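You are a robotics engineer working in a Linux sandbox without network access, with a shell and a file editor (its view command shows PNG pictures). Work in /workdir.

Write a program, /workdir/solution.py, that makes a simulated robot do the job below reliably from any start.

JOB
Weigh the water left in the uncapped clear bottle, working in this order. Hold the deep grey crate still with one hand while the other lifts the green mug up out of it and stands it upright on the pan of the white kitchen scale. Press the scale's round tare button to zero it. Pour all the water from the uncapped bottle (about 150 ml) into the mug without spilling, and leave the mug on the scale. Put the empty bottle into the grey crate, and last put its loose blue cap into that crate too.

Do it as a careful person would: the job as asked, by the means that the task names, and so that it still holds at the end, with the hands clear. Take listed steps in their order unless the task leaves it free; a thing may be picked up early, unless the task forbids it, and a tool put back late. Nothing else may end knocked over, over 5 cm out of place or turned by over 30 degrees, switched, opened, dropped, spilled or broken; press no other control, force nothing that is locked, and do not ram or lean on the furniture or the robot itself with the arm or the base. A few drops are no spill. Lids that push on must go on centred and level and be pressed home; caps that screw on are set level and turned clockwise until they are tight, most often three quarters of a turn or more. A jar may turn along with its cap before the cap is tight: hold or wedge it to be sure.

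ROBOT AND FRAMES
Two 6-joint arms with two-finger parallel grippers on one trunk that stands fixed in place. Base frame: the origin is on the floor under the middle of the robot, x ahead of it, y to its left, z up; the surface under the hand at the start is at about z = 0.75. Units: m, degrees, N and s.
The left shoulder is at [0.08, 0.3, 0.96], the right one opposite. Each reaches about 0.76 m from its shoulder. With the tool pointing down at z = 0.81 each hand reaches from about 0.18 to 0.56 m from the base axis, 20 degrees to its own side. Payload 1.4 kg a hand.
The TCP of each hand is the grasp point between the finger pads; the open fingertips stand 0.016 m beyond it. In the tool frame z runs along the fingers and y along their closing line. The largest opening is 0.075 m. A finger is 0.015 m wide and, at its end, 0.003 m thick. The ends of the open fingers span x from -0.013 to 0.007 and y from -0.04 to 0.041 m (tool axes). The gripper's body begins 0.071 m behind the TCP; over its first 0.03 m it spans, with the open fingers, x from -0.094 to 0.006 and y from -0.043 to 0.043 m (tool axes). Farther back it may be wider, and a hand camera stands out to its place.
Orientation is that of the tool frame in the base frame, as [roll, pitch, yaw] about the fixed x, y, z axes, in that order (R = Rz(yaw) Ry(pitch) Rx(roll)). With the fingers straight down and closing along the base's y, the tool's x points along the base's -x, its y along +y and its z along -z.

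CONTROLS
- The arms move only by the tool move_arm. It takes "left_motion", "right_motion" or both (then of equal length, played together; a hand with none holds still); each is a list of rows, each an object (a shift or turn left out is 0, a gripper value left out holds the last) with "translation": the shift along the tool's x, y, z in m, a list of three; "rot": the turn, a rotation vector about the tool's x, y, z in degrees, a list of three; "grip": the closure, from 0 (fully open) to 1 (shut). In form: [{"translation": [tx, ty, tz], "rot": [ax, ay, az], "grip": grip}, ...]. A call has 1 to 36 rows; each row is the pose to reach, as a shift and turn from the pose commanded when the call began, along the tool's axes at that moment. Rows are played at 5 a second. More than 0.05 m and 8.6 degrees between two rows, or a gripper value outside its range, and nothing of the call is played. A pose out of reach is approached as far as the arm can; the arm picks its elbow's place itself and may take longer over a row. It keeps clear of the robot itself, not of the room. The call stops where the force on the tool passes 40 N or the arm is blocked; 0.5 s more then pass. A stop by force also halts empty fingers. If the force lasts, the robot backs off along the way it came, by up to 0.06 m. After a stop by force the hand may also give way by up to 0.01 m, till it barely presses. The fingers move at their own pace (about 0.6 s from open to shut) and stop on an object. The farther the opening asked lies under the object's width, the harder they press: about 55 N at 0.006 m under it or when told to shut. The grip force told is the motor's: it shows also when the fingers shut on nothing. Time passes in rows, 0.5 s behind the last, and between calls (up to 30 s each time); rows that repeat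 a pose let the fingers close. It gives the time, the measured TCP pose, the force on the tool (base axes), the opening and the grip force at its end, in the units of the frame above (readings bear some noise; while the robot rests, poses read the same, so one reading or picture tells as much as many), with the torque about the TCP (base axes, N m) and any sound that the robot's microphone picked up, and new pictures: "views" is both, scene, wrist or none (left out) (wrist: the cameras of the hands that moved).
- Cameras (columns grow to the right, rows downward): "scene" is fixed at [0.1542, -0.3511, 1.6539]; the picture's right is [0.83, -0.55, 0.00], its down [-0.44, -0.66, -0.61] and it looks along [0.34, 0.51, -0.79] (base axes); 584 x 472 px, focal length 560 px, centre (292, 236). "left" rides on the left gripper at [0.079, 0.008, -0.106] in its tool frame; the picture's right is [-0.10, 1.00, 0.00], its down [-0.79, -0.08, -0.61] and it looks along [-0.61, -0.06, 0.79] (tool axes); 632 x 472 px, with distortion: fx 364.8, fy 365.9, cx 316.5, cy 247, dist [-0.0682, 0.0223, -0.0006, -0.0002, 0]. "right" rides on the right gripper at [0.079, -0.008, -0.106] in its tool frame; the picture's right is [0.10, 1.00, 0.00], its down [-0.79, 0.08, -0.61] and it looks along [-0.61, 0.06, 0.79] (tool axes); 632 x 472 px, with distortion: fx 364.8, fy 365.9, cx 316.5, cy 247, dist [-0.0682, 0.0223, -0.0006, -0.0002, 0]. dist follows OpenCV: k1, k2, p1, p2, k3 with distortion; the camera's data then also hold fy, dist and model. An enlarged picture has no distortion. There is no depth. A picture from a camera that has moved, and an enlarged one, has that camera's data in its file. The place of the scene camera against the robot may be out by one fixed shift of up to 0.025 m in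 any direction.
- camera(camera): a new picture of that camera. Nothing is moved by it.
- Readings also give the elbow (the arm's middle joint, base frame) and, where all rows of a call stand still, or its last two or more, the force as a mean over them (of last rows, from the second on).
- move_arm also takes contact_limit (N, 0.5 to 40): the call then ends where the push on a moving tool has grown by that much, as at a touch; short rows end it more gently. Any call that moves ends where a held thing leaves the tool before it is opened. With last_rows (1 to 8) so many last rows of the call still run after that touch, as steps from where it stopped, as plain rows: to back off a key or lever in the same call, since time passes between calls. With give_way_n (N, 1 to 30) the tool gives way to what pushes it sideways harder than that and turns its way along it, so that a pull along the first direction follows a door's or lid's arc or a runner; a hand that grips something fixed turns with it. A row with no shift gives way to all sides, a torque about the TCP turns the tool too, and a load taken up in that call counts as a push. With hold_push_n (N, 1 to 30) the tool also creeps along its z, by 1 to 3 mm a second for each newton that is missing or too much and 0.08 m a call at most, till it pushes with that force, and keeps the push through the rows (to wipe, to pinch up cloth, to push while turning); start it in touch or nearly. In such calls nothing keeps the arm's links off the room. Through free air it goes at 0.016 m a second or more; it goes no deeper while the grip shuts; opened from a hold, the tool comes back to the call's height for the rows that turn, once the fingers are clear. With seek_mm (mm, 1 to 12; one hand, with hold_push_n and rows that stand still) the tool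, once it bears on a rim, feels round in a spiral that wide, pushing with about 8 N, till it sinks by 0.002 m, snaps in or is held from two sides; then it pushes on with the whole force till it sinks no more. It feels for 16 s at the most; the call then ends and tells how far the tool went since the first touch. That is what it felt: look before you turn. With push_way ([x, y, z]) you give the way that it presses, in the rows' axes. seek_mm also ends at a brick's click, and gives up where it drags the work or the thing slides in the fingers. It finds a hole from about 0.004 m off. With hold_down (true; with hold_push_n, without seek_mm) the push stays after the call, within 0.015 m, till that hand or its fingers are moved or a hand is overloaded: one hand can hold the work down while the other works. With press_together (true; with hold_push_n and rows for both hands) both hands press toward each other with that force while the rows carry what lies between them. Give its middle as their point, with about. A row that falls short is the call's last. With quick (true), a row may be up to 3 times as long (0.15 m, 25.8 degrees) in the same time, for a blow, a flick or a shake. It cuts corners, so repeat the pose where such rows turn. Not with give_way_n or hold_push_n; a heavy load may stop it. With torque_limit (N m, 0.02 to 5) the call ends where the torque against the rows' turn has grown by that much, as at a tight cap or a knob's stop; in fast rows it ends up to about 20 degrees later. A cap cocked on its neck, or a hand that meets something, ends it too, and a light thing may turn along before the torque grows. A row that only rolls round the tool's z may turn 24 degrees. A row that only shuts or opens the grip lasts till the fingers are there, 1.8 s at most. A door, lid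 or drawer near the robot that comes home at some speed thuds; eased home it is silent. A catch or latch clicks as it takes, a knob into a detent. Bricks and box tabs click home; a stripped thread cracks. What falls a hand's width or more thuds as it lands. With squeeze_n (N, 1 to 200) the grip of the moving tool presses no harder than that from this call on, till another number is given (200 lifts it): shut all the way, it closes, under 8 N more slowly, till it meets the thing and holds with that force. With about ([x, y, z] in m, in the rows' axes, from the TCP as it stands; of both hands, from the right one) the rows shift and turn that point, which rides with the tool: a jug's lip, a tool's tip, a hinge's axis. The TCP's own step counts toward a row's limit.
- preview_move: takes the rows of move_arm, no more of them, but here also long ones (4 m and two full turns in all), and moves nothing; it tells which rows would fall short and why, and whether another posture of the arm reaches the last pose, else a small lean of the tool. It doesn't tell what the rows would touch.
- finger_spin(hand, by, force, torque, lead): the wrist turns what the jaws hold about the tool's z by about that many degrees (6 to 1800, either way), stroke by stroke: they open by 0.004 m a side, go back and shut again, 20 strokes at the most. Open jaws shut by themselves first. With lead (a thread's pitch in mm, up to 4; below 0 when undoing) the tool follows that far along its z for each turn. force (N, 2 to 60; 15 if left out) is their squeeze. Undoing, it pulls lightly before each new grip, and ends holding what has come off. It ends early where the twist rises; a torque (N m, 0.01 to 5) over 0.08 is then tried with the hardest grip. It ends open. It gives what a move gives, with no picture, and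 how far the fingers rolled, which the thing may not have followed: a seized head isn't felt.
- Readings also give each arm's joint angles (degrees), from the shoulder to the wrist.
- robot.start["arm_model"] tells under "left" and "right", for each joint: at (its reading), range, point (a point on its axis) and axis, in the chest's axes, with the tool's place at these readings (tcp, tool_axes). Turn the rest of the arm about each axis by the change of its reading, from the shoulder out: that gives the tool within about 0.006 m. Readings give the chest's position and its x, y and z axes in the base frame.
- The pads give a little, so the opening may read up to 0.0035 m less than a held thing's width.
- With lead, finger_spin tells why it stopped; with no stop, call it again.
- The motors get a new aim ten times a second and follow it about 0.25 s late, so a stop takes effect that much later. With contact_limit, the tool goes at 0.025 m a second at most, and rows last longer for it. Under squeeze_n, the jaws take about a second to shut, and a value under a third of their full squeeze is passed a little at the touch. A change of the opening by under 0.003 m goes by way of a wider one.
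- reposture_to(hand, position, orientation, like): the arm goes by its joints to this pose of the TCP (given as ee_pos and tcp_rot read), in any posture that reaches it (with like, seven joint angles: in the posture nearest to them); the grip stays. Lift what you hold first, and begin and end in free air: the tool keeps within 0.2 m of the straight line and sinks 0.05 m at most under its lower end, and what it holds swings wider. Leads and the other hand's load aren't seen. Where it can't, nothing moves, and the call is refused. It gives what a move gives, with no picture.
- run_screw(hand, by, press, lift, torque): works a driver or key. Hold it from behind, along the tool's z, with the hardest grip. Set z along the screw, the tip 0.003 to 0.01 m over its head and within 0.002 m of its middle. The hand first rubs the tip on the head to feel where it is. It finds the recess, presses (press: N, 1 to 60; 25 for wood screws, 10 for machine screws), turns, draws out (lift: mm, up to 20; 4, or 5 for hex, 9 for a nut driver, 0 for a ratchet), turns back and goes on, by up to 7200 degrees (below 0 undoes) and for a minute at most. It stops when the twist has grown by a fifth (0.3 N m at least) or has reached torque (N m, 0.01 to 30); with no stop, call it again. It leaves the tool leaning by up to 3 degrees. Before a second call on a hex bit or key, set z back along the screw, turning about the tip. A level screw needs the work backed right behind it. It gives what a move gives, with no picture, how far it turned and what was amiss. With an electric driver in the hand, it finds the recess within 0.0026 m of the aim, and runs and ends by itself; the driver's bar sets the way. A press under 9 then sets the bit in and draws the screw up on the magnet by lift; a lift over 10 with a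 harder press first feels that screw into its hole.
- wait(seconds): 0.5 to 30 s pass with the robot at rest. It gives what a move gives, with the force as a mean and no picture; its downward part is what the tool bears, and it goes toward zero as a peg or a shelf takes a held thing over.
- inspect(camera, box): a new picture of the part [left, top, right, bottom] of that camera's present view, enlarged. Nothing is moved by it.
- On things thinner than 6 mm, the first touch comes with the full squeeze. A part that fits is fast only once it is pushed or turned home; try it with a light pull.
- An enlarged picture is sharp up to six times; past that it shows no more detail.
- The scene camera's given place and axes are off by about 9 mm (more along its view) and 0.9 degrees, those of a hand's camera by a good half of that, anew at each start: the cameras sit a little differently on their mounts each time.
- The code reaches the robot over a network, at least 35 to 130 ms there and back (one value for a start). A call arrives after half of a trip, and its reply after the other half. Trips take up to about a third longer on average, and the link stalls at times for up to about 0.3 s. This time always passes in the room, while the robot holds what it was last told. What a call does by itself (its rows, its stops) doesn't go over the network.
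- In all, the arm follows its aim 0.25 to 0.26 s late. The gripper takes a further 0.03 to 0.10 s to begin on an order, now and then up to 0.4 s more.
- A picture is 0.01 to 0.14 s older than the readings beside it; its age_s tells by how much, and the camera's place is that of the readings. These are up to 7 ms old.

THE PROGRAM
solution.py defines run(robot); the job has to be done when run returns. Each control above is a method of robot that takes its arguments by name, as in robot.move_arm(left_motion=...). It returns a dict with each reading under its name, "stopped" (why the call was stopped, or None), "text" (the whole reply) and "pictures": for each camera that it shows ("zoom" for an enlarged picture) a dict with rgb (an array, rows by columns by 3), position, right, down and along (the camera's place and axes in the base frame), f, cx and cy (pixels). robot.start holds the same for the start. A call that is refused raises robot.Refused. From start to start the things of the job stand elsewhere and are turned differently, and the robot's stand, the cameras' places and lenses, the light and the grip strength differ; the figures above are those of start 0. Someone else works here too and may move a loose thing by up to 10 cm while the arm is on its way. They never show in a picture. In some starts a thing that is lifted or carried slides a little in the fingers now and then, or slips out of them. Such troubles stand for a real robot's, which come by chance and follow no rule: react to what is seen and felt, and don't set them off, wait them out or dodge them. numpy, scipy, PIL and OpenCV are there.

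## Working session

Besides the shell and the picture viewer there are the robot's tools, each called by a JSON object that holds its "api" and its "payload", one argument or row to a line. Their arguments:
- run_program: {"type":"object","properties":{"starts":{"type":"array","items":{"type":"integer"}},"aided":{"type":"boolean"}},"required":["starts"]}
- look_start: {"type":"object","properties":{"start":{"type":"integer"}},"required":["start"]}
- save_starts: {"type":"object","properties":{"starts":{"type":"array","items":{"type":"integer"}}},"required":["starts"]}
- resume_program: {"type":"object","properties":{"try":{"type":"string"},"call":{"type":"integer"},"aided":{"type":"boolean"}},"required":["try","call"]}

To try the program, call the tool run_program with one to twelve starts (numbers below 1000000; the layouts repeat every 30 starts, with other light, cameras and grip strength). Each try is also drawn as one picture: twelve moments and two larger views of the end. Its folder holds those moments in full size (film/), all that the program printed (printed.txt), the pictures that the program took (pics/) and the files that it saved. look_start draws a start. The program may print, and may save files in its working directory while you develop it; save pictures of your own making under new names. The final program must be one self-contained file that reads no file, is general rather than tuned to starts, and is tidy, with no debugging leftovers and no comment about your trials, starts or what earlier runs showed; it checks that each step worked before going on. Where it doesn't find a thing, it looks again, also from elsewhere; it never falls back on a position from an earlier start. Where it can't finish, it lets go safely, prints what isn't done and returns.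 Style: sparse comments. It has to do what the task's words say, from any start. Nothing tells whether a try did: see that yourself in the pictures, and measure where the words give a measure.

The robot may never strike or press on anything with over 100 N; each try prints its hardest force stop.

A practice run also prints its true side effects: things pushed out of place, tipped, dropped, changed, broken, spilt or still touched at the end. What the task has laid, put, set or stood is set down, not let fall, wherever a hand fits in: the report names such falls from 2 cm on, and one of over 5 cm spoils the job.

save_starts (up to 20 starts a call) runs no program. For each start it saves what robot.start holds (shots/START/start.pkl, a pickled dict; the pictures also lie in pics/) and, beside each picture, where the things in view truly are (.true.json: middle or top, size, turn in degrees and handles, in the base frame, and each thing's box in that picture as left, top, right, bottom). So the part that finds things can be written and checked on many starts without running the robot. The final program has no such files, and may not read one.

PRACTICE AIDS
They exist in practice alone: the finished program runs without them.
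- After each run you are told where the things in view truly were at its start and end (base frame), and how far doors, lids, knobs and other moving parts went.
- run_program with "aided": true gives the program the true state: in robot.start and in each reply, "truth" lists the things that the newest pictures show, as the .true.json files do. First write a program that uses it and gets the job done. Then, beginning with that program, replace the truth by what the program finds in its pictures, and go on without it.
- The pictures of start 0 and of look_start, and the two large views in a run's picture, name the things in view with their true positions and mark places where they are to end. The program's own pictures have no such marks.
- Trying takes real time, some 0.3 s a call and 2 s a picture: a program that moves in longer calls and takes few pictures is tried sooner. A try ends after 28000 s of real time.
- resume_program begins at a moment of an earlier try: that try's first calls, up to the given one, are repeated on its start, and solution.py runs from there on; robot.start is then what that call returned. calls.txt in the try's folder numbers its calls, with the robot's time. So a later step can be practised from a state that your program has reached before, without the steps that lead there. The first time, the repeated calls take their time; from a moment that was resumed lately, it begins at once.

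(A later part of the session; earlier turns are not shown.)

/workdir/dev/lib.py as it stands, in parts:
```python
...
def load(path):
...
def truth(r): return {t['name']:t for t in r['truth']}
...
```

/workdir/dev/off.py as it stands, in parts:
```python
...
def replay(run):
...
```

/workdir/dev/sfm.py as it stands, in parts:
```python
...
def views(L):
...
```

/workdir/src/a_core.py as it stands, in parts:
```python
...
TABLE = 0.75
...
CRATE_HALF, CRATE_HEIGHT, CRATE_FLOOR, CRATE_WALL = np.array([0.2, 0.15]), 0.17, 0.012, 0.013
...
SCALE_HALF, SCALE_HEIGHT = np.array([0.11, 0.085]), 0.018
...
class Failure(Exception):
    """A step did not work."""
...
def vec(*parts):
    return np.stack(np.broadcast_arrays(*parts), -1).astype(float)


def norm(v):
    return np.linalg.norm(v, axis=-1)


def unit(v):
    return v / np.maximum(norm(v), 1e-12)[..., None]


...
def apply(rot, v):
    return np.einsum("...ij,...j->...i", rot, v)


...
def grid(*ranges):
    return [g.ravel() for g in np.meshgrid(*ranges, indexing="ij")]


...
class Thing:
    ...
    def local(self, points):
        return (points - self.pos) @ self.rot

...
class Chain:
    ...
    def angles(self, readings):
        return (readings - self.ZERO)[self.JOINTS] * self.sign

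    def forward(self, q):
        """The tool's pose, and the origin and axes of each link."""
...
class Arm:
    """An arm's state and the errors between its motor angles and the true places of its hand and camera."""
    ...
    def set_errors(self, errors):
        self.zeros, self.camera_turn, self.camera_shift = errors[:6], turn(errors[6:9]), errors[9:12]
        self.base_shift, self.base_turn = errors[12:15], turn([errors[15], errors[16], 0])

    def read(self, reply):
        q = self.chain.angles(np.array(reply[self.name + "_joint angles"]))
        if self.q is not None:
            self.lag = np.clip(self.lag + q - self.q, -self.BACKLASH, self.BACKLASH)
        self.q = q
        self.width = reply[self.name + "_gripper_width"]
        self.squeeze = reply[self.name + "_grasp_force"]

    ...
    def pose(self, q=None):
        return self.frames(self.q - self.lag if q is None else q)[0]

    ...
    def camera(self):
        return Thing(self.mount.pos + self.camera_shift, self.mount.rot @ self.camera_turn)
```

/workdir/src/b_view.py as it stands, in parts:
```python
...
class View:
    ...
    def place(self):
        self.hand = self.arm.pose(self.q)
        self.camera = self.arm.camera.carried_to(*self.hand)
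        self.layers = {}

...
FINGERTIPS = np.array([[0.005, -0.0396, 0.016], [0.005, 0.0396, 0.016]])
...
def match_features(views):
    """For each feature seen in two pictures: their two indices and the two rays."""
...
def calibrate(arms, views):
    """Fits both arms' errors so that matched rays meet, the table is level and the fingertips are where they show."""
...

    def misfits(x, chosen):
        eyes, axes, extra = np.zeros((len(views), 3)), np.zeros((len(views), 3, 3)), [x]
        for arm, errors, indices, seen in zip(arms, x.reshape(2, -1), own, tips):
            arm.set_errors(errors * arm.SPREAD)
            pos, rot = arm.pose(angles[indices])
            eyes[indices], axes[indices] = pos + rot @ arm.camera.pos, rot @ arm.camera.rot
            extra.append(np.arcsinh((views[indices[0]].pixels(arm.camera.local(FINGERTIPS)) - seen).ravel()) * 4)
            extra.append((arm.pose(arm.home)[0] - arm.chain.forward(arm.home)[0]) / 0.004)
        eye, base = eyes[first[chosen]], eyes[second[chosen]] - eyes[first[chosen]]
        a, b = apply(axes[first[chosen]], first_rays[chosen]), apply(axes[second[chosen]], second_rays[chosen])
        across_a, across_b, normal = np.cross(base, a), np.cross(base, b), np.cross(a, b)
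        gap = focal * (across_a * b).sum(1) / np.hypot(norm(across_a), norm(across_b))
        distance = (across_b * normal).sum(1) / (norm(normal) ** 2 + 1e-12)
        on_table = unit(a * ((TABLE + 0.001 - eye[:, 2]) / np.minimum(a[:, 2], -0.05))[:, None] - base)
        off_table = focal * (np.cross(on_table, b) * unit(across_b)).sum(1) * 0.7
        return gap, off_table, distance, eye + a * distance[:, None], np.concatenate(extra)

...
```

{"api": "run_program", "payload": {
  "starts": [0,3,6,7,8,10,12,15,17,18],
  "aided": true
}}

```text
start 0: the program ran to its end; ended at 51 s after 31 calls; force stops 0; side effects: none; picture: runs/006_start0/film.png
truly, at the start (base frame, m): spare crate middle [0.51, 0.28, 0.835], turned 0.0 degrees; mug middle [0.462, 0.25, 0.809], turned 180.0 degrees; kitchen scale pan top [0.498, -0.01, 0.768], turned -90.0 degrees; kitchen scale tare button middle [0.394, -0.065, 0.769], slid to -0.0 (shut 0.0, open 0.002); water bottle middle [0.4, -0.154, 0.856], turned 150.0 degrees; lid middle [0.61, -0.13, 0.756], turned -90.0 degrees; kitchen scale middle [0.48, -0.01, 0.759], turned -90.0 degrees
truly, at the end (base frame, m): spare crate middle [0.51, 0.28, 0.835], turned 0.0 degrees; mug middle [0.462, 0.25, 0.809], turned 180.0 degrees; kitchen scale pan top [0.498, -0.01, 0.768], turned -90.0 degrees; kitchen scale tare button middle [0.394, -0.065, 0.769], slid to -0.0 (shut 0.0, open 0.002); water bottle middle [0.4, -0.154, 0.856], turned 150.0 degrees; spare crate top [0.51, 0.28, 0.762], turned 0.0 degrees; lid middle [0.61, -0.13, 0.756], turned -90.0 degrees; kitchen scale middle [0.48, -0.01, 0.759], turned -90.0 degrees
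truly, parts that move: kitchen scale tare button slides from 0 (shut) to 2 (open) mm: -0 at the start, -0 to -0 on the way, -0 at the end

start 3: the program ran to its end; ended at 53 s after 31 calls; force stops 0; side effects: none; picture: runs/006_start3/film.png
truly, at the start (base frame, m): spare crate middle [0.51, 0.23, 0.835], turned 0.0 degrees; mug middle [0.462, 0.2, 0.809], turned 180.0 degrees; kitchen scale pan top [0.498, -0.06, 0.768], turned -90.0 degrees; kitchen scale tare button middle [0.394, -0.115, 0.769], slid to -0.0 (shut 0.0, open 0.002); water bottle middle [0.468, -0.207, 0.856], turned 140.0 degrees; spare crate top [0.51, 0.23, 0.762], turned 0.0 degrees; lid middle [0.61, -0.18, 0.756], turned -90.0 degrees; kitchen scale middle [0.48, -0.06, 0.759], turned -90.0 degrees
truly, at the end (base frame, m): spare crate middle [0.51, 0.23, 0.835], turned 0.0 degrees; mug middle [0.462, 0.2, 0.809], turned 180.0 degrees; kitchen scale pan top [0.498, -0.06, 0.768], turned -90.0 degrees; kitchen scale tare button middle [0.394, -0.115, 0.769], slid to -0.0 (shut 0.0, open 0.002); water bottle middle [0.468, -0.207, 0.856], turned 140.0 degrees; spare crate top [0.51, 0.23, 0.762], turned 0.0 degrees; lid middle [0.61, -0.18, 0.756], turned -90.0 degrees; kitchen scale middle [0.48, -0.06, 0.759], turned -90.0 degrees
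truly, parts that move: kitchen scale tare button slides from 0 (shut) to 2 (open) mm: -0 at the start, -0 to -0 on the way, -0 at the end

start 6: the program ran to its end; ended at 54 s after 31 calls; force stops 0; side effects: none; picture: runs/006_start6/film.png
truly, at the start (base frame, m): spare crate middle [0.51, 0.18, 0.835], turned 0.0 degrees; mug middle [0.462, 0.15, 0.809], turned 180.0 degrees; kitchen scale pan top [0.498, -0.11, 0.768], turned -90.0 degrees; kitchen scale tare button middle [0.394, -0.165, 0.769], slid to -0.0 (shut 0.0, open 0.002); water bottle middle [0.472, -0.259, 0.856], turned 123.0 degrees; spare crate top [0.51, 0.18, 0.762], turned 0.0 degrees; lid middle [0.61, -0.23, 0.756], turned -90.0 degrees; kitchen scale middle [0.48, -0.11, 0.759], turned -90.0 degrees
truly, at the end (base frame, m): spare crate middle [0.51, 0.18, 0.835], turned 0.0 degrees; mug middle [0.462, 0.15, 0.809], turned 180.0 degrees; kitchen scale pan top [0.498, -0.11, 0.768], turned -90.0 degrees; kitchen scale tare button middle [0.394, -0.165, 0.769], slid to -0.0 (shut 0.0, open 0.002); water bottle middle [0.472, -0.259, 0.856], turned 123.0 degrees; spare crate top [0.51, 0.18, 0.762], turned 0.0 degrees; lid middle [0.61, -0.23, 0.756], turned -90.0 degrees; kitchen scale middle [0.48, -0.11, 0.759], turned -90.0 degrees
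truly, parts that move: kitchen scale tare button slides from 0 (shut) to 2 (open) mm: -0 at the start, -0 to -0 on the way, -0 at the end

start 7: the program ran to its end; ended at 51 s after 31 calls; force stops 0; side effects: none; picture: runs/006_start7/film.png
truly, at the start (base frame, m): spare crate middle [0.51, 0.23, 0.835], turned 0.0 degrees; mug middle [0.462, 0.2, 0.809], turned 180.0 degrees; kitchen scale pan top [0.498, -0.06, 0.768], turned -90.0 degrees; kitchen scale tare button middle [0.394, -0.115, 0.769], slid to -0.0 (shut 0.0, open 0.002); water bottle middle [0.538, -0.226, 0.856], turned 164.0 degrees; spare crate top [0.51, 0.23, 0.762], turned 0.0 degrees; lid middle [0.61, -0.18, 0.756], turned -90.0 degrees; kitchen scale middle [0.48, -0.06, 0.759], turned -90.0 degrees
truly, at the end (base frame, m): spare crate middle [0.51, 0.23, 0.835], turned 0.0 degrees; mug middle [0.462, 0.2, 0.809], turned 180.0 degrees; kitchen scale pan top [0.498, -0.06, 0.768], turned -90.0 degrees; kitchen scale tare button middle [0.394, -0.115, 0.769], slid to -0.0 (shut 0.0, open 0.002); water bottle middle [0.538, -0.226, 0.856], turned 164.0 degrees; spare crate top [0.51, 0.23, 0.762], turned 0.0 degrees; lid middle [0.61, -0.18, 0.756], turned -90.0 degrees; kitchen scale middle [0.48, -0.06, 0.759], turned -90.0 degrees
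truly, parts that move: kitchen scale tare button slides from 0 (shut) to 2 (open) mm: -0 at the start, -0 to -0 on the way, -0 at the end

start 8: the program ran to its end; ended at 52 s after 31 calls; force stops 0; side effects: none; picture: runs/006_start8/film.png
truly, at the start (base frame, m): spare crate middle [0.466, 0.229, 0.835], turned -1.0 degrees; mug middle [0.414, 0.2, 0.809], turned 180.0 degrees; kitchen scale pan top [0.448, -0.06, 0.768], turned -90.0 degrees; kitchen scale tare button middle [0.344, -0.115, 0.769], slid to -0.0 (shut 0.0, open 0.002); water bottle middle [0.317, -0.203, 0.856], turned -51.0 degrees; spare crate top [0.466, 0.229, 0.762], turned -1.0 degrees; lid middle [0.56, -0.18, 0.756], turned -90.0 degrees; kitchen scale middle [0.43, -0.06, 0.759], turned -90.0 degrees
truly, at the end (base frame, m): spare crate middle [0.466, 0.229, 0.835], turned -1.0 degrees; mug middle [0.414, 0.2, 0.809], turned 180.0 degrees; kitchen scale pan top [0.448, -0.06, 0.768], turned -90.0 degrees; kitchen scale tare button middle [0.344, -0.115, 0.769], slid to -0.0 (shut 0.0, open 0.002); water bottle middle [0.317, -0.203, 0.856], turned -51.0 degrees; spare crate top [0.466, 0.229, 0.762], turned -1.0 degrees; lid middle [0.56, -0.18, 0.756], turned -90.0 degrees; kitchen scale middle [0.43, -0.06, 0.759], turned -90.0 degrees
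truly, parts that move: kitchen scale tare button slides from 0 (shut) to 2 (open) mm: -0 at the start, -0 to -0 on the way, -0 at the end

start 10: the program ran to its end; ended at 51 s after 31 calls; force stops 0; side effects: none; picture: runs/006_start10/film.png
truly, at the start (base frame, m): spare crate middle [0.56, 0.28, 0.835], turned 0.0 degrees; mug middle [0.512, 0.25, 0.809], turned 180.0 degrees; kitchen scale pan top [0.548, -0.01, 0.768], turned -90.0 degrees; kitchen scale tare button middle [0.444, -0.065, 0.769], slid to -0.0 (shut 0.0, open 0.002); water bottle middle [0.49, -0.17, 0.856], turned 156.0 degrees; spare crate top [0.56, 0.28, 0.762], turned 0.0 degrees; lid middle [0.66, -0.13, 0.756], turned -90.0 degrees; kitchen scale middle [0.53, -0.01, 0.759], turned -90.0 degrees
truly, at the end (base frame, m): spare crate middle [0.56, 0.28, 0.835], turned 0.0 degrees; mug middle [0.512, 0.25, 0.809], turned 180.0 degrees; kitchen scale pan top [0.548, -0.01, 0.768], turned -90.0 degrees; kitchen scale tare button middle [0.444, -0.065, 0.769], slid to -0.0 (shut 0.0, open 0.002); water bottle middle [0.49, -0.17, 0.856], turned 156.0 degrees; spare crate top [0.56, 0.28, 0.762], turned 0.0 degrees; lid middle [0.66, -0.13, 0.756], turned -90.0 degrees; kitchen scale middle [0.53, -0.01, 0.759], turned -90.0 degrees
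truly, parts that move: kitchen scale tare button slides from 0 (shut) to 2 (open) mm: -0 at the start, -0 to -0 on the way, -0 at the end

start 12: the program ran to its end; ended at 50 s after 31 calls; force stops 0; side effects: none; picture: runs/006_start12/film.png
truly, at the start (base frame, m): spare crate middle [0.46, 0.18, 0.835], turned 0.0 degrees; mug middle [0.412, 0.15, 0.809], turned 180.0 degrees; kitchen scale pan top [0.448, -0.11, 0.768], turned -90.0 degrees; kitchen scale tare button middle [0.344, -0.165, 0.769], slid to -0.0 (shut 0.0, open 0.002); water bottle middle [0.351, -0.27, 0.856], turned -91.0 degrees; spare crate top [0.46, 0.18, 0.762], turned 0.0 degrees; lid middle [0.56, -0.23, 0.756], turned -90.0 degrees; kitchen scale middle [0.43, -0.11, 0.759], turned -90.0 degrees
truly, at the end (base frame, m): spare crate middle [0.46, 0.18, 0.835], turned 0.0 degrees; mug middle [0.412, 0.15, 0.809], turned 180.0 degrees; kitchen scale pan top [0.448, -0.11, 0.768], turned -90.0 degrees; kitchen scale tare button middle [0.344, -0.165, 0.769], slid to -0.0 (shut 0.0, open 0.002); water bottle middle [0.351, -0.27, 0.856], turned -91.0 degrees; spare crate top [0.46, 0.18, 0.762], turned 0.0 degrees; lid middle [0.56, -0.23, 0.756], turned -90.0 degrees; kitchen scale middle [0.43, -0.11, 0.759], turned -90.0 degrees
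truly, parts that move: kitchen scale tare button slides from 0 (shut) to 2 (open) mm: -0 at the start, -0 to -0 on the way, -0 at the end

start 15: the program ran to its end; ended at 53 s after 31 calls; force stops 0; side effects: none; picture: runs/006_start15/film.png
truly, at the start (base frame, m): spare crate middle [0.51, 0.23, 0.835], turned 0.0 degrees; mug middle [0.462, 0.2, 0.809], turned 180.0 degrees; kitchen scale pan top [0.498, -0.06, 0.768], turned -90.0 degrees; kitchen scale tare button middle [0.394, -0.115, 0.769], slid to -0.0 (shut 0.0, open 0.002); water bottle middle [0.398, -0.237, 0.856], turned -163.0 degrees; spare crate top [0.51, 0.23, 0.762], turned 0.0 degrees; lid middle [0.61, -0.18, 0.756], turned -90.0 degrees; kitchen scale middle [0.48, -0.06, 0.759], turned -90.0 degrees
truly, at the end (base frame, m): spare crate middle [0.51, 0.23, 0.835], turned 0.0 degrees; mug middle [0.462, 0.2, 0.809], turned 180.0 degrees; kitchen scale pan top [0.498, -0.06, 0.768], turned -90.0 degrees; kitchen scale tare button middle [0.394, -0.115, 0.769], slid to -0.0 (shut 0.0, open 0.002); water bottle middle [0.398, -0.237, 0.856], turned -163.0 degrees; spare crate top [0.51, 0.23, 0.762], turned 0.0 degrees; lid middle [0.61, -0.18, 0.756], turned -90.0 degrees; kitchen scale middle [0.48, -0.06, 0.759], turned -90.0 degrees
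truly, parts that move: kitchen scale tare button slides from 0 (shut) to 2 (open) mm: -0 at the start, -0 to -0 on the way, -0 at the end

start 17: the program ran to its end; ended at 53 s after 31 calls; force stops 0; side effects: none; picture: runs/006_start17/film.png
truly, at the start (base frame, m): spare crate middle [0.56, 0.18, 0.835], turned 0.0 degrees; mug middle [0.512, 0.15, 0.809], turned 180.0 degrees; kitchen scale pan top [0.548, -0.11, 0.768], turned -90.0 degrees; water bottle middle [0.427, -0.251, 0.856], turned -87.0 degrees; lid middle [0.66, -0.23, 0.756], turned -90.0 degrees; kitchen scale middle [0.53, -0.11, 0.759], turned -90.0 degrees
truly, at the end (base frame, m): spare crate middle [0.56, 0.18, 0.835], turned 0.0 degrees; mug middle [0.512, 0.15, 0.809], turned 180.0 degrees; kitchen scale pan top [0.548, -0.11, 0.768], turned -90.0 degrees; kitchen scale tare button middle [0.444, -0.165, 0.769], slid to -0.0 (shut 0.0, open 0.002); water bottle middle [0.427, -0.251, 0.856], turned -87.0 degrees; spare crate top [0.56, 0.18, 0.762], turned 0.0 degrees; lid middle [0.66, -0.23, 0.756], turned -90.0 degrees; kitchen scale middle [0.53, -0.11, 0.759], turned -90.0 degrees
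truly, parts that move: kitchen scale tare button slides from 0 (shut) to 2 (open) mm: -0 at the start, -0 to -0 on the way, -0 at the end

start 18: the program ran to its end; ended at 51 s after 31 calls; force stops 0; side effects: none; picture: runs/006_start18/film.png
truly, at the start (base frame, m): spare crate middle [0.466, 0.229, 0.835], turned -1.0 degrees; mug middle [0.414, 0.2, 0.809], turned 180.0 degrees; kitchen scale pan top [0.448, -0.06, 0.768], turned -90.0 degrees; kitchen scale tare button middle [0.344, -0.115, 0.769], slid to -0.0 (shut 0.0, open 0.002); water bottle middle [0.362, -0.209, 0.856], turned -62.0 degrees; spare crate top [0.466, 0.229, 0.762], turned -1.0 degrees; lid middle [0.56, -0.18, 0.756], turned -90.0 degrees; kitchen scale middle [0.43, -0.06, 0.759], turned -90.0 degrees
truly, at the end (base frame, m): spare crate middle [0.466, 0.229, 0.835], turned -1.0 degrees; mug middle [0.414, 0.2, 0.809], turned 180.0 degrees; kitchen scale pan top [0.448, -0.06, 0.768], turned -90.0 degrees; kitchen scale tare button middle [0.344, -0.115, 0.769], slid to -0.0 (shut 0.0, open 0.002); water bottle middle [0.362, -0.209, 0.856], turned -62.0 degrees; spare crate top [0.466, 0.229, 0.762], turned -1.0 degrees; lid middle [0.56, -0.18, 0.756], turned -90.0 degrees; kitchen scale middle [0.43, -0.06, 0.759], turned -90.0 degrees
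truly, parts that move: kitchen scale tare button slides from 0 (shut) to 2 (open) mm: -0 at the start, -0 to -0 on the way, -0 at the end
```

```bash
cd /workdir && cat > dev/t7.py <<'EOF'
from dev.off import *
import matplotlib; matplotlib.use('Agg')
EOF
python dev/t7.py; cat > dev/t7.py <<'EOF'
from dev.off import *
def tri(V):
    f,s,a,b=match_features(V);E=np.array([v.camera.pos for v in V]);R=np.array([v.camera.rot for v in V])
    a,b=apply(R[f],a),apply(R[s],b);base=E[s]-E[f];n=np.cross(a,b);d=(np.cross(base,b)*n).sum(1)/(norm(n)**2+1e-12)
    gap=365*(np.cross(base,a)*b).sum(1)/np.hypot(norm(np.cross(base,a)),norm(np.cross(base,b)))
    ok=(abs(gap)<1)&(d>.1)&(norm(n)>.2);side=np.array([v.arm.side for v in V])
    return (E[f]+a*d[:,None])[ok],(side[f]+side[s])[ok],np.median(abs(gap[abs(gap)<3]))
for run in sorted(glob.glob('runs/006_*')):
    L,arms,V=replay(run);V=[v for v in V if v.i>0];T=truth(L[0][2]);t=time.time()
    x=calibrate(arms,V);t=time.time()-t;pickle.dump(x,open(run+'/x.pkl','wb'))
    X,k,g=tri(V);c=np.array(T['mug']['centre'])+[.048,.03,0];o=[]
    lo=(X[:,2]>.73)&(X[:,2]<.78)
    for nm,m in(('floor',(abs(X[:,0]-c[0])<.17)&(abs(X[:,1]-c[1])<.12)),('mat',(X[:,1]<c[1]-.5)&(X[:,0]<.75)),('matfar',(X[:,1]<c[1]-.5)&(X[:,0]>.75)),('scale',(abs(X[:,0]-c[0]+.03)<.1)&(abs(X[:,1]-c[1]+.29)<.075))):
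        o.append(nm+' '+' '.join(f"{np.median(X[m&lo&(k==kk),2])*1000:.1f}({(m&lo&(k==kk)).sum()})" for kk in(2,0,-2) if (m&lo&(k==kk)).sum()>2))
    print(run[9:],round(t,1),round(g,2),(k==0).sum(),' | '.join(o))
    print('   ',*fmt(x),sep='\n     ')
EOF
python dev/t7.py
```

```text
start0 4.1 0.39 165 floor 751.7(9) | mat 743.2(8) 743.8(82) | matfar 743.6(5) 747.3(44) | scale 751.8(44) 751.2(101) 751.9(70)
   
     [ -0.5   0.   -0.4  -0.4   2.5   1.3  -0.   -0.1   0.2  -7.1   2.2   6.5  -4.6  -2.6 -25.4  -0.6  -1. ]
     [ -0.   -0.4  -0.3  -1.2   0.3   0.1  -0.1   0.3  -0.1   1.   -5.4  -3.2  -5.4  -1.  -15.6  -1.1  -0.7]
start10 4.2 0.4 178 floor 741.3(13) | mat 742.2(5) 738.3(85) | matfar 738.0(6) 742.4(7) 739.8(28) | scale 751.6(61) 751.2(86) 751.7(115)
   
     [  0.1  -0.    0.3   0.8  -1.1  -0.7  -0.3  -0.    0.1  -2.2   4.5   4.6   5.2   5.2 -20.5  -0.5  -0.7]
     [  0.   -0.2   0.4  -1.9  -0.4  -1.5  -0.8   0.5   0.1   3.7  -0.3  -7.   -4.7   1.6 -14.1  -0.8  -0.5]
start12 4.0 0.31 131 floor 754.4(25) 757.0(8) | mat 752.4(12) 750.2(43) | matfar 751.1(15) 748.4(10) | scale 765.0(7) 763.3(29)
   
     [  0.1   0.   -0.1  -3.3  -0.9  -0.   -0.4  -0.2   0.4  -2.5  -1.5   7.4 -12.    3.1  -4.6  -0.2   0. ]
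     [ 0.4  0.1  0.1  0.9 -2.   2.9 -0.3 -0.7 -0.  -3.4 -0.7  8.6  4.8  1.  -0.3 -0.7 -0.1]
start15 4.1 0.39 108 floor 747.9(18) | mat 749.4(3) 751.1(6) 742.5(50) | matfar 759.3(6) 751.7(15) 747.4(39) | scale 754.7(42) 751.7(20) 751.9(54)
   
     [  0.1   0.3  -0.7  -1.6  -0.1   1.4  -0.3  -0.2   0.1   5.1   2.5   1.6 -10.3   0.3 -25.4  -0.3  -1.7]
     [  0.3  -0.2   0.1   1.4  -0.6  -0.1  -0.4  -0.2  -0.3   4.1   2.9   7.8   5.2  -0.9 -22.2  -0.9  -1.5]
start17 4.2 0.43 64 floor 740.2(22) | mat 732.6(12) | matfar 730.5(3) 735.4(7) | scale 748.4(21) 750.8(150)
   
     [ -0.5   0.2   0.5  -3.6  -0.1   2.1   0.   -0.1  -0.    1.2  -0.4  -0.5 -10.9   5.5 -10.5  -0.1  -0. ]
     [  0.   -0.2   0.5   1.8   0.    2.3  -0.4  -0.2   0.2  -5.7   2.7   1.3  11.1  -5.  -16.9  -0.4  -0.1]
start18 4.5 0.34 120 floor 749.8(14) 745.2(3) | mat 754.2(3) 744.2(15) 745.7(48) | matfar 742.9(17) 744.7(29) | scale 760.8(21) 759.2(18) 761.1(17)
   
     [-0.4  0.3  0.2  0.1  1.5 -1.5  0.  -0.2 -0.2  2.4  4.4  2.9  2.1  0.8 -9.2 -0.4 -0.3]
     [  0.    0.    0.2  -3.9  -0.8   3.9  -0.    0.2   0.1  -1.8   3.9  -2.3 -13.1  -1.   -0.1  -0.7  -0.1]
start3 4.3 0.35 102 floor 747.9(22) | mat 740.5(7) 739.6(34) | matfar 746.3(5) 742.2(21) | scale 756.6(16) 751.8(23) 754.3(45)
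   
     [ -0.2   0.2  -0.1  -1.    0.5  -3.6  -0.1   0.6  -0.    1.8  -1.1  -4.6  -4.3   5.3 -17.3  -0.3  -0.6]
     [  0.1  -0.2   0.   -4.9   0.6   2.2  -0.5   0.5  -0.5  -3.7   1.2   4.8 -19.4  -5.5 -13.2  -0.6  -0.6]
start6 4.6 0.35 118 floor 742.9(22) | mat 740.4(5) 737.1(39) | matfar 744.4(17) 739.8(7) | scale 756.1(8) 751.2(8) 751.5(102)
   
     [ -0.7  -0.3  -0.1  -3.2   1.9   2.   -0.4  -0.6   0.2   4.3  -4.8  -8.2 -12.8   1.3 -14.4  -0.6   0.1]
     [  0.1  -0.3  -0.2  -2.8  -0.6   3.6   0.2  -0.2   0.2  -3.1  -5.2   4.  -11.7  -4.2 -15.1  -0.4  -0.1]
start7 4.3 0.42 128 floor 743.3(33) | mat 736.0(10) 740.4(91) | matfar 737.5(5) 742.0(23) | scale 753.0(34) 751.5(53) 752.4(66)
   
     [ -0.3  -0.5  -0.    1.5   1.1  -5.5   0.   -0.   -0.2   0.3   2.6  -4.7   5.4   3.  -25.5  -0.3  -0.5]
     [  0.3   0.   -0.7  -0.   -1.    3.1  -0.3   0.6  -0.2   1.6  -7.1   1.   -3.2  -0.3 -19.4  -0.5  -0.7]
start8 4.2 0.4 202 floor 743.7(18) | mat 735.5(13) 738.6(70) | matfar 748.0(7) 738.8(33) 739.3(14) | scale 752.3(15) 751.0(69) 751.5(63)
   
     [  0.2  -0.3  -0.3  -2.1  -0.4  -1.4  -0.2  -0.2  -0.2  -0.2  -0.4   1.2  -9.1   2.4 -19.   -0.3  -0.1]
     [ -0.   -1.1  -0.   -5.3  -0.8  -0.4   0.5  -0.    0.2  -1.8  -0.8   5.  -22.1   2.  -14.5  -0.4   0.1]Traceback (most recent call last):
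  File "/workdir/dev/t7.py", line 2, in <module>
    import matplotlib; matplotlib.use('Agg')
    ^^^^^^^^^^^^^^^^^
ModuleNotFoundError: No module named 'matplotlib'
```

```bash
cd /workdir && python - <<'EOF'
s=open('src/b_view.py').read()
a=s.index('    def misfits(x, chosen):')
s=s[:a]+'''    def misfits(x, chosen, heights):
        eyes, axes, extra = np.zeros((len(views), 3)), np.zeros((len(views), 3, 3)), [x]
        for arm, errors, indices, seen in zip(arms, x.reshape(2, -1), own, tips):
            arm.set_errors(errors * arm.SPREAD)
            pos, rot = arm.pose(angles[indices])
            eyes[indices], axes[indices] = pos + rot @ arm.camera.pos, rot @ arm.camera.rot
            extra.append(np.arcsinh((views[indices[0]].pixels(arm.camera.local(FINGERTIPS)) - seen).ravel()) * 4)
            extra.append((arm.pose(arm.home)[0] - arm.chain.forward(arm.home)[0]) / 0.004)
        eye, base = eyes[first[chosen]], eyes[second[chosen]] - eyes[first[chosen]]
        a, b = apply(axes[first[chosen]], first_rays[chosen]), apply(axes[second[chosen]], second_rays[chosen])
        across_a, across_b, normal = np.cross(base, a), np.cross(base, b), np.cross(a, b)
        gap = focal * (across_a * b).sum(1) / np.hypot(norm(across_a), norm(across_b))
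        distance = (across_b * normal).sum(1) / (norm(normal) ** 2 + 1e-12)
        on_level = unit(a * ((heights - eye[:, 2]) / np.minimum(a[:, 2], -0.05))[:, None] - base)
        off_level = focal * (np.cross(on_level, b) * unit(across_b)).sum(1) * 0.7
        return gap, off_level, distance, eye + a * distance[:, None], np.concatenate(extra)

    def residuals(x, chosen, heights, scale):
        gap, off_level, _, _, extra = misfits(x, chosen, heights)
        pixels = np.r_[gap, off_level[heights > 0]]
        return np.r_[0.5 * np.sign(pixels) * np.sqrt(np.log1p((pixels / scale) ** 2)), extra]

    x = np.zeros(2 * len(Arm.SPREAD))
    for gate, scale, level in STAGES:
        gap, _, distance, points, _ = misfits(x, slice(None), 0)
        chosen = (abs(gap) < gate) & (distance > 0.12) & (distance < 2)
        if chosen.sum() < 300:
            raise Failure("the pictures have too little in common to calibrate the arms")
        x = least_squares(residuals, x, args=(chosen, known_heights(points[chosen]) * level, scale), max_nfev=20).x
    misfits(x, chosen, 0)
    for view in views:
        view.place()
    return x

STAGES = ((50, 8, False), (15, 3, False), (4, 1, False), (2.5, 1, True), (1.5, 0.5, True))
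def known_heights(points):
    """For points on the table, the crate's floor or the scale the height of that surface, for others zero."""
    levels = TABLE + np.array([0.001, CRATE_FLOOR, SCALE_HEIGHT])
    near = (abs(points[:, 2] - TABLE - 0.01) < 0.04) & (norm(points[:, :2]) < 1.0)
    shift, slope_x, slope_y = grid(np.arange(-0.02, 0.0201, 0.001), *[np.arange(-0.02, 0.0201, 0.004)] * 2)
    z = points[near, 2] - vec(slope_x, slope_y, shift) @ vec(points[near, 0] - 0.5, points[near, 1], 1).T
    off = abs(z[..., None] - levels)
    best = off[np.exp(-(off.min(-1) / 0.002) ** 2).sum(1).argmax()]
    heights = np.zeros(len(points))
    heights[near] = np.where(best.min(1) < 0.003, levels[best.argmin(1)], 0)
    return heights
'''
open('src/b_view.py','w').write(s)
s=open('dev/t7.py').read()
s=s.replace("for run in sorted","if len(sys.argv)>1: STAGES=STAGES[:3]+((1.5,.5,False),)\nfor run in sorted").replace("    print('   ',*fmt(x),sep='\\n     ')","    print('      ',*[k[12:] for k in fmt(x)])")
open('dev/t7.py','w').write(s)
EOF
python dev/t7.py nolevel; python dev/t7.py
```

```text
start0 5.1 0.37 168 floor 766.6(9) | mat 751.8(8) 751.4(85) | matfar 750.6(7) 750.7(44) | scale 767.8(44) 768.0(105) 767.0(70)
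       [-3.1 -3.6  0.2  0.2 -0.2] [-4.2 -2.   0.8 -0.1  0.2]
start10 5.4 0.4 176 floor 751.1(14) | mat 759.1(5) 751.6(84) | matfar 745.2(6) 752.1(7) 747.7(28) | scale 767.7(60) 768.3(84) 767.9(112)
       [ 7.2  4.9  1.9 -0.7  0.4] [-3.2  2.9 10.9 -0.9  0.7]
start12 4.9 0.31 132 floor 753.1(25) 752.4(8) | mat 752.0(12) 749.7(43) | matfar 750.2(15) 749.1(11) | scale 763.2(7) 761.4(29)
       [-12.1   3.8  -6.5  -0.4   0. ] [ 5.   1.1 -1.9 -0.9 -0.2]
start15 4.8 0.38 116 floor 752.2(20) | mat 762.6(3) 758.8(6) 752.5(52) | matfar 763.4(6) 756.7(15) 752.8(39) | scale 762.9(42) 762.4(27) 762.5(54)
       [ -9.   -0.4 -15.7  -0.9  -0.8] [ 6.   0.7 -4.5 -1.3 -0.6]
start17 4.8 0.43 63 floor 753.3(25) | mat 750.2(13) | matfar 749.3(3) 754.2(7) | scale 764.4(21) 766.9(149)
       [-11.4   3.7  -0.6  -0.3  -0.3] [11.  -4.4 -2.1 -0.5 -0.3]
start18 5.7 0.34 121 floor 759.3(13) 757.9(3) | mat 769.4(3) 763.1(15) 760.5(48) | matfar 760.7(14) 764.1(29) | scale 769.7(19) 768.4(19) 769.9(17)
       [ 0.5  1.2 -8.7 -0.9 -1.2] [-14.1  -1.4   4.6  -1.1  -1. ]
start3 4.9 0.34 107 floor 755.2(23) | mat 754.5(8) 751.9(34) | matfar 764.9(5) 756.3(21) | scale 765.3(17) 763.5(28) 765.8(45)
       [ -5.    3.8 -12.3  -0.6  -1. ] [-19.6  -4.4  -4.1  -0.8  -1. ]
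start6 5.2 0.35 127 floor 754.5(20) | mat 757.0(5) 755.5(41) | matfar 762.1(16) 758.0(7) | scale 769.9(8) 768.3(19) 767.7(100)
       [-13.1  -1.5  -4.9  -1.   -0.1] [-11.6  -2.1   2.4  -0.8  -0.2]
start7 5.3 0.42 127 floor 761.9(33) | mat 750.1(10) 751.4(92) | matfar 751.2(5) 752.0(23) | scale 769.1(34) 768.4(53) 767.9(67)
       [ 5.7  2.4 -4.3  0.1 -0.1] [-2.3 -0.9 -4.1  0.1 -0.4]
start8 5.4 0.4 201 floor 750.7(18) | mat 750.2(18) 750.4(74) | matfar 760.1(6) 750.7(30) 750.8(16) | scale 763.1(16) 762.0(71) 762.3(63)
       [-8.3  3.2 -9.4 -0.8  0.3] [-21.2   2.6   0.1  -0.8   0.3]
start0 5.6 0.37 168 floor 766.6(9) | mat 751.8(8) 751.4(85) | matfar 750.6(7) 750.7(44) | scale 767.8(44) 768.0(105) 767.0(70)
       [-3.1 -3.6  0.2  0.2 -0.2] [-4.2 -2.   0.8 -0.1  0.2]
start10 6.9 0.4 176 floor 751.1(14) | mat 759.1(5) 751.6(84) | matfar 745.2(6) 752.1(7) 747.7(28) | scale 767.7(60) 768.3(84) 767.9(112)
       [ 7.2  4.9  1.9 -0.7  0.4] [-3.2  2.9 10.9 -0.9  0.7]
start12 5.7 0.31 132 floor 753.1(25) 752.4(8) | mat 752.0(12) 749.7(43) | matfar 750.2(15) 749.1(11) | scale 763.2(7) 761.4(29)
       [-12.1   3.8  -6.5  -0.4   0. ] [ 5.   1.1 -1.9 -0.9 -0.2]
start15 5.6 0.38 116 floor 752.2(20) | mat 762.6(3) 758.8(6) 752.5(52) | matfar 763.4(6) 756.7(15) 752.8(39) | scale 762.9(42) 762.4(27) 762.5(54)
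       [ -9.   -0.4 -15.7  -0.9  -0.8] [ 6.   0.7 -4.5 -1.3 -0.6]
start17 5.6 0.43 63 floor 753.3(25) | mat 750.2(13) | matfar 749.3(3) 754.2(7) | scale 764.4(21) 766.9(149)
       [-11.4   3.7  -0.6  -0.3  -0.3] [11.  -4.4 -2.1 -0.5 -0.3]
start18 5.8 0.34 121 floor 759.3(13) 757.9(3) | mat 769.4(3) 763.1(15) 760.5(48) | matfar 760.7(14) 764.1(29) | scale 769.7(19) 768.4(19) 769.9(17)
       [ 0.5  1.2 -8.7 -0.9 -1.2] [-14.1  -1.4   4.6  -1.1  -1. ]
start3 5.1 0.34 107 floor 755.2(23) | mat 754.5(8) 751.9(34) | matfar 764.9(5) 756.3(21) | scale 765.3(17) 763.5(28) 765.8(45)
       [ -5.    3.8 -12.3  -0.6  -1. ] [-19.6  -4.4  -4.1  -0.8  -1. ]
start6 5.6 0.35 127 floor 754.5(20) | mat 757.0(5) 755.5(41) | matfar 762.1(16) 758.0(7) | scale 769.9(8) 768.3(19) 767.7(100)
       [-13.1  -1.5  -4.9  -1.   -0.1] [-11.6  -2.1   2.4  -0.8  -0.2]
start7 5.6 0.42 127 floor 761.9(33) | mat 750.1(10) 751.4(92) | matfar 751.2(5) 752.0(23) | scale 769.1(34) 768.4(53) 767.9(67)
       [ 5.7  2.4 -4.3  0.1 -0.1] [-2.3 -0.9 -4.1  0.1 -0.4]
start8 5.5 0.4 201 floor 750.7(18) | mat 750.2(18) 750.4(74) | matfar 760.1(6) 750.7(30) 750.8(16) | scale 763.1(16) 762.0(71) 762.3(63)
       [-8.3  3.2 -9.4 -0.8  0.3] [-21.2   2.6   0.1  -0.8   0.3]
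```

```bash
cd /workdir && cat dev/anchor2.py; python - <<'EOF'
from dev.lib import *
for run in('runs/003_start0','runs/003_start3','runs/003_start4'):
    T=truth(load(run)[0][2]);Rs,Cs,X=pickle.load(open(run+'/true.pkl','rb'));c=np.array(T['mug']['centre'])+[.048,.03,0]
    lo=(X[:,2]>.73)&(X[:,2]<.78)
    for nm,m in(('floor',(abs(X[:,0]-c[0])<.17)&(abs(X[:,1]-c[1])<.12)),('mat',(X[:,1]<c[1]-.55)&(X[:,0]<.75)),('matfar',(X[:,1]<c[1]-.55)&(X[:,0]>.75)),('scale',(abs(X[:,0]-c[0]+.03)<.1)&(abs(X[:,1]-c[1]+.29)<.075)),('table',(X[:,1]>c[1]-.47)&(X[:,1]<c[1]-.17)&(X[:,0]>c[0]+.13)&(X[:,0]<.9))):
        print(run,nm,(m&lo).sum(),np.percentile(X[m&lo,2],[10,30,50,70,90]) if (m&lo).any() else '')
EOF
```

```text
from dev.anchor import *
def dmug(v,uv,rad,d):
    im=v['p']['rgb'].astype(int);g=(im[...,1]>im[...,0]*1.15+3)&(im[...,1]>im[...,2]*1.15+3)
    return g
def ring(V,X):
    t=np.linspace(0,2*np.pi,60,endpoint=False);U=np.c_[np.cos(t),np.sin(t),0*t];x=np.r_[X,.037]
    for span in (8,4,3):
        O=[]
        for v in V:
            if np.linalg.norm(v['p']['position']-x[:3])>.45 or v['c']!='left': continue
            a=proj(v['p'],x[:3]+U*x[3]);b=proj(v['p'],x[:3]+U*(x[3]+.001));n=b-a
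            if not np.isfinite(a).all() or not sample(v['mask'],a[None]).all(): continue
            tg=np.roll(a,-1,0)-np.roll(a,1,0);n=np.c_[tg[:,1],-tg[:,0]];n/=np.linalg.norm(n,axis=1)[:,None]
            s=np.arange(-span,span+.1,.25);g=cv2.GaussianBlur(v['p']['rgb'][...,0].astype(np.float32),(0,0),.7)
            pr=sample(g,a[:,None]+n[:,None]*s[:,None]);O.append((v,a+n*s[pr.argmax(1)][:,None],n))
        r=least_squares(lambda x:np.concatenate([((proj(v['p'],x[:3]+U*x[3])-m)*n).sum(1) for v,m,n in O]),x,loss='cauchy',f_scale=.5);x=r.x
    return x,len(O),np.median(abs(r.fun))
for run in sys.argv[1:]:
    V,T,_,_,_=anchored(run);Rs,Cs,X=pickle.load(open(run+'/kin.pkl','rb'))
    for it in range(2):
        setpose(V,Rs,Cs)
        tc=np.array(T['lid']['centre'])+[0,0,.0005];tb=np.array(T['kitchen scale tare button']['centre'])+[0,0,.001];tm=np.array(T['mug']['centre']);tm[2]=.857
        c=tri(V,tc,dcap)[0];b=tri(V,tb,dbut)[0]
        s=(X[:,2]>.735)&(X[:,2]<.76)&(X[:,0]<1)&(X[:,1]<tc[1]-.1)
        a=least_squares(lambda a:a[0]+a[1]*(X[s,0]-.5)+a[2]*(X[s,1]+.3)-X[s,2],[.75,0,0],loss='cauchy',f_scale=.0005).x;n=unit([-a[1],-a[2],1])
        P=[c,b];Q=[tc,tb]
        if it: m=ring(V,tm);print('mug',m,tm);P.append(m[0][:3]);Q.append(tm)
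        P,Q=np.array(P),np.array(Q)
        f=lambda x,P:(1+x[6])*P@turn(x[:3]).T+x[3:6]
        r=least_squares(lambda x:np.r_[(f(x,P)-Q).ravel()*1000,(turn(x[:3])@n)[:2]*1000],np.zeros(7))
        Rs,Cs,X=turn(r.x[:3])@Rs,f(r.x,Cs),f(r.x,X);print(r.x,np.round(r.fun,1),a)
    pickle.dump((Rs,Cs,X),open(run+'/true.pkl','wb'))
runs/003_start0 floor 149 [0.7503 0.7557 0.7584 0.7596 0.7667]
runs/003_start0 mat 264 [0.7482 0.7498 0.7507 0.7518 0.7546]
runs/003_start0 matfar 736 [0.7456 0.7486 0.7501 0.7517 0.757 ]
runs/003_start0 scale 43 [0.7646 0.7667 0.767  0.7675 0.77  ]
runs/003_start0 table 6 [0.7416 0.7452 0.7484 0.753  0.7626]
runs/003_start3 floor 179 [0.7486 0.755  0.7571 0.7591 0.7653]
runs/003_start3 mat 190 [0.7482 0.7497 0.7504 0.7515 0.7548]
runs/003_start3 matfar 581 [0.7443 0.7481 0.7497 0.7513 0.7573]
runs/003_start3 scale 56 [0.7646 0.766  0.7667 0.7671 0.7684]
runs/003_start3 table 22 [0.7436 0.7451 0.7472 0.7487 0.7537]
runs/003_start4 floor 173 [0.7494 0.7554 0.7572 0.7599 0.7645]
runs/003_start4 mat 271 [0.7487 0.75   0.7507 0.7518 0.7545]
runs/003_start4 matfar 691 [0.7455 0.7488 0.7501 0.7517 0.7569]
runs/003_start4 scale 54 [0.765  0.7663 0.7667 0.7672 0.7694]
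runs/003_start4 table 6 [0.7455 0.7469 0.7516 0.7571 0.7684]
```

```bash
cd /workdir && sed -i 's/if len(sys.argv)>1: STAGES=STAGES/import dev.off\nif len(sys.argv)>1: dev.off.STAGES=STAGES/' dev/t7.py && python dev/t7.py nolevel; sed -i 's/np.array(\[0.001, CRATE_FLOOR, SCALE_HEIGHT\])/np.array([0.001, SCALE_HEIGHT])/' src/b_view.py;  python dev/t7.py
```

```text
start0 4.7 0.36 167 floor 767.8(9) | mat 754.4(8) 752.2(85) | matfar 753.6(7) 751.5(44) | scale 769.2(44) 769.3(105) 767.7(69)
       [-3.  -3.7  1.3  0.1 -0.2] [-4.1 -1.9  1.9 -0.2  0.2]
start10 4.8 0.4 177 floor 759.6(17) | mat 756.3(5) 749.4(83) | matfar 746.1(6) 752.4(7) 748.1(28) | scale 768.9(62) 768.6(85) 768.5(111)
       [ 6.2  4.1  2.9  0.  -0.2] [-3.8  1.1  4.2 -0.1  0.2]
start12 4.1 0.3 133 floor 760.9(25) 764.0(8) | mat 753.4(12) 751.4(43) | matfar 753.8(14) 749.8(10) | scale 769.6(7) 767.3(29)
       [-12.    2.1   4.    0.3   0.1] [ 4.8  1.1  2.3 -0.3 -0.1]
start15 3.8 0.37 116 floor 765.1(19) | mat 754.9(3) 754.5(6) 751.5(50) | matfar 757.1(7) 751.6(15) 748.2(38) | scale 769.6(42) 770.3(27) 769.6(54)
       [-7.4 -2.6  2.5  0.2 -0.2] [ 7.   0.8  3.  -0.2  0.2]
start17 4.2 0.43 63 floor 757.7(26) | mat 748.4(11) | matfar 745.7(3) 751.1(5) | scale 766.3(21) 768.2(150)
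       [-11.2   3.4   6.9   0.1  -0.1] [11.3 -4.6  0.  -0.1  0.1]
start18 4.8 0.33 118 floor 761.7(16) 759.9(5) | mat 759.2(3) 751.6(16) 750.1(48) | matfar 748.9(15) 748.4(29) | scale 769.4(19) 768.0(21) 769.0(17)
       [ 2.2 -0.3  3.2  0.1 -0.2] [-12.8  -1.8   6.9  -0.1   0.1]
start3 4.3 0.33 104 floor 763.0(25) | mat 751.8(8) 751.1(34) | matfar 746.9(5) 749.7(21) | scale 770.8(16) 769.8(27) 769.6(45)
       [-3.6  1.6  3.3  0.1 -0.1] [-18.7  -3.3   4.9  -0.1   0.1]
start6 4.7 0.35 125 floor 759.9(21) | mat 753.8(5) 751.7(40) | matfar 755.9(16) 753.4(7) | scale 770.5(8) 769.2(19) 768.2(100)
       [-12.8  -3.4   3.2  -0.    0. ] [-11.2  -2.8   1.2   0.   -0. ]
start7 4.6 0.41 129 floor 762.9(32) | mat 751.8(10) 753.4(91) | matfar 751.6(5) 751.3(23) | scale 771.1(34) 770.4(54) 770.0(66)
       [ 6.3  2.1 -1.4  0.   0.1] [-2.1 -0.5  0.6 -0.  -0.1]
start8 4.3 0.39 203 floor 761.4(18) | mat 750.4(18) 752.8(75) | matfar 759.7(6) 752.6(30) 753.9(14) | scale 768.5(17) 767.9(72) 768.3(63)
       [-8.8  1.5 -0.3  0.  -0.1] [-21.6   1.9   0.8   0.    0.1]
start0 4.9 0.37 168 floor 766.5(9) | mat 751.5(8) 751.3(85) | matfar 750.3(7) 750.7(44) | scale 767.9(44) 768.0(105) 767.1(71)
       [-3.  -3.6  0.3  0.3 -0.2] [-4.2 -1.9  0.7 -0.1  0.2]
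start10 4.9 0.4 172 floor 759.9(17) | mat 753.8(4) 750.1(85) | matfar 747.2(6) 751.7(7) 749.4(28) | scale 768.5(63) 768.5(85) 768.5(114)
       [ 6.3  3.4  1.4  0.  -0.4] [-3.9  2.2  3.8 -0.2  0.1]
start12 4.7 0.31 130 floor 754.8(25) 754.8(8) | mat 752.3(12) 750.2(46) | matfar 748.9(15) 744.5(7) | scale 767.7(7) 765.1(29)
       [-11.2   2.9   1.3  -0.3   0.7] [ 5.9  2.   6.  -0.8  0.6]
start15 4.1 0.37 116 floor 763.7(19) | mat 753.7(3) 753.8(6) 751.1(50) | matfar 756.0(6) 751.6(15) 750.1(39) | scale 767.7(42) 768.3(27) 767.8(54)
       [-8.1 -2.8 -1.6  0.2 -0.6] [ 6.4  1.2 -1.  -0.3 -0.2]
start17 4.5 0.43 61 floor 753.8(25) | mat 750.0(11) | matfar 746.6(3) 753.5(5) | scale 764.6(20) 767.3(149)
       [-11.2   2.7   0.7  -0.1  -0.3] [11.2 -4.  -1.3 -0.5 -0.1]
start18 5.2 0.33 118 floor 762.7(16) 762.8(5) | mat 759.5(3) 751.8(15) 750.2(48) | matfar 750.5(16) 750.4(29) | scale 768.9(19) 768.1(21) 768.7(17)
       [ 1.8 -0.7  1.8  0.3 -0.5] [-13.1  -2.    3.7   0.1  -0.2]
start3 4.5 0.33 103 floor 763.7(25) | mat 750.9(8) 750.7(34) | matfar 749.6(5) 750.6(21) | scale 770.4(16) 769.0(28) 769.5(45)
       [-3.9  2.   2.4  0.2 -0.3] [-18.9  -3.9   3.1  -0.   -0.1]
start6 4.8 0.35 125 floor 757.1(22) | mat 752.2(5) 751.2(41) | matfar 751.2(16) 751.0(7) | scale 769.4(8) 768.2(19) 767.0(100)
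       [-12.2  -2.6   3.   -0.3   0.5] [-10.9  -2.8   4.1  -0.2   0.4]
start7 5.1 0.41 127 floor 761.2(33) | mat 750.2(10) 751.7(92) | matfar 750.5(5) 751.1(23) | scale 769.0(34) 768.2(53) 767.9(68)
       [ 5.8  2.5 -4.2  0.1 -0. ] [-2.2 -0.8 -3.2  0.  -0.3]
start8 4.8 0.4 203 floor 759.8(19) | mat 750.4(18) 751.2(75) | matfar 756.1(6) 749.3(31) 750.9(15) | scale 768.3(17) 767.9(71) 768.0(65)
       [-8.1  1.2  2.   0.1  0.3] [-20.9   1.7   2.9   0.1   0.5]
```

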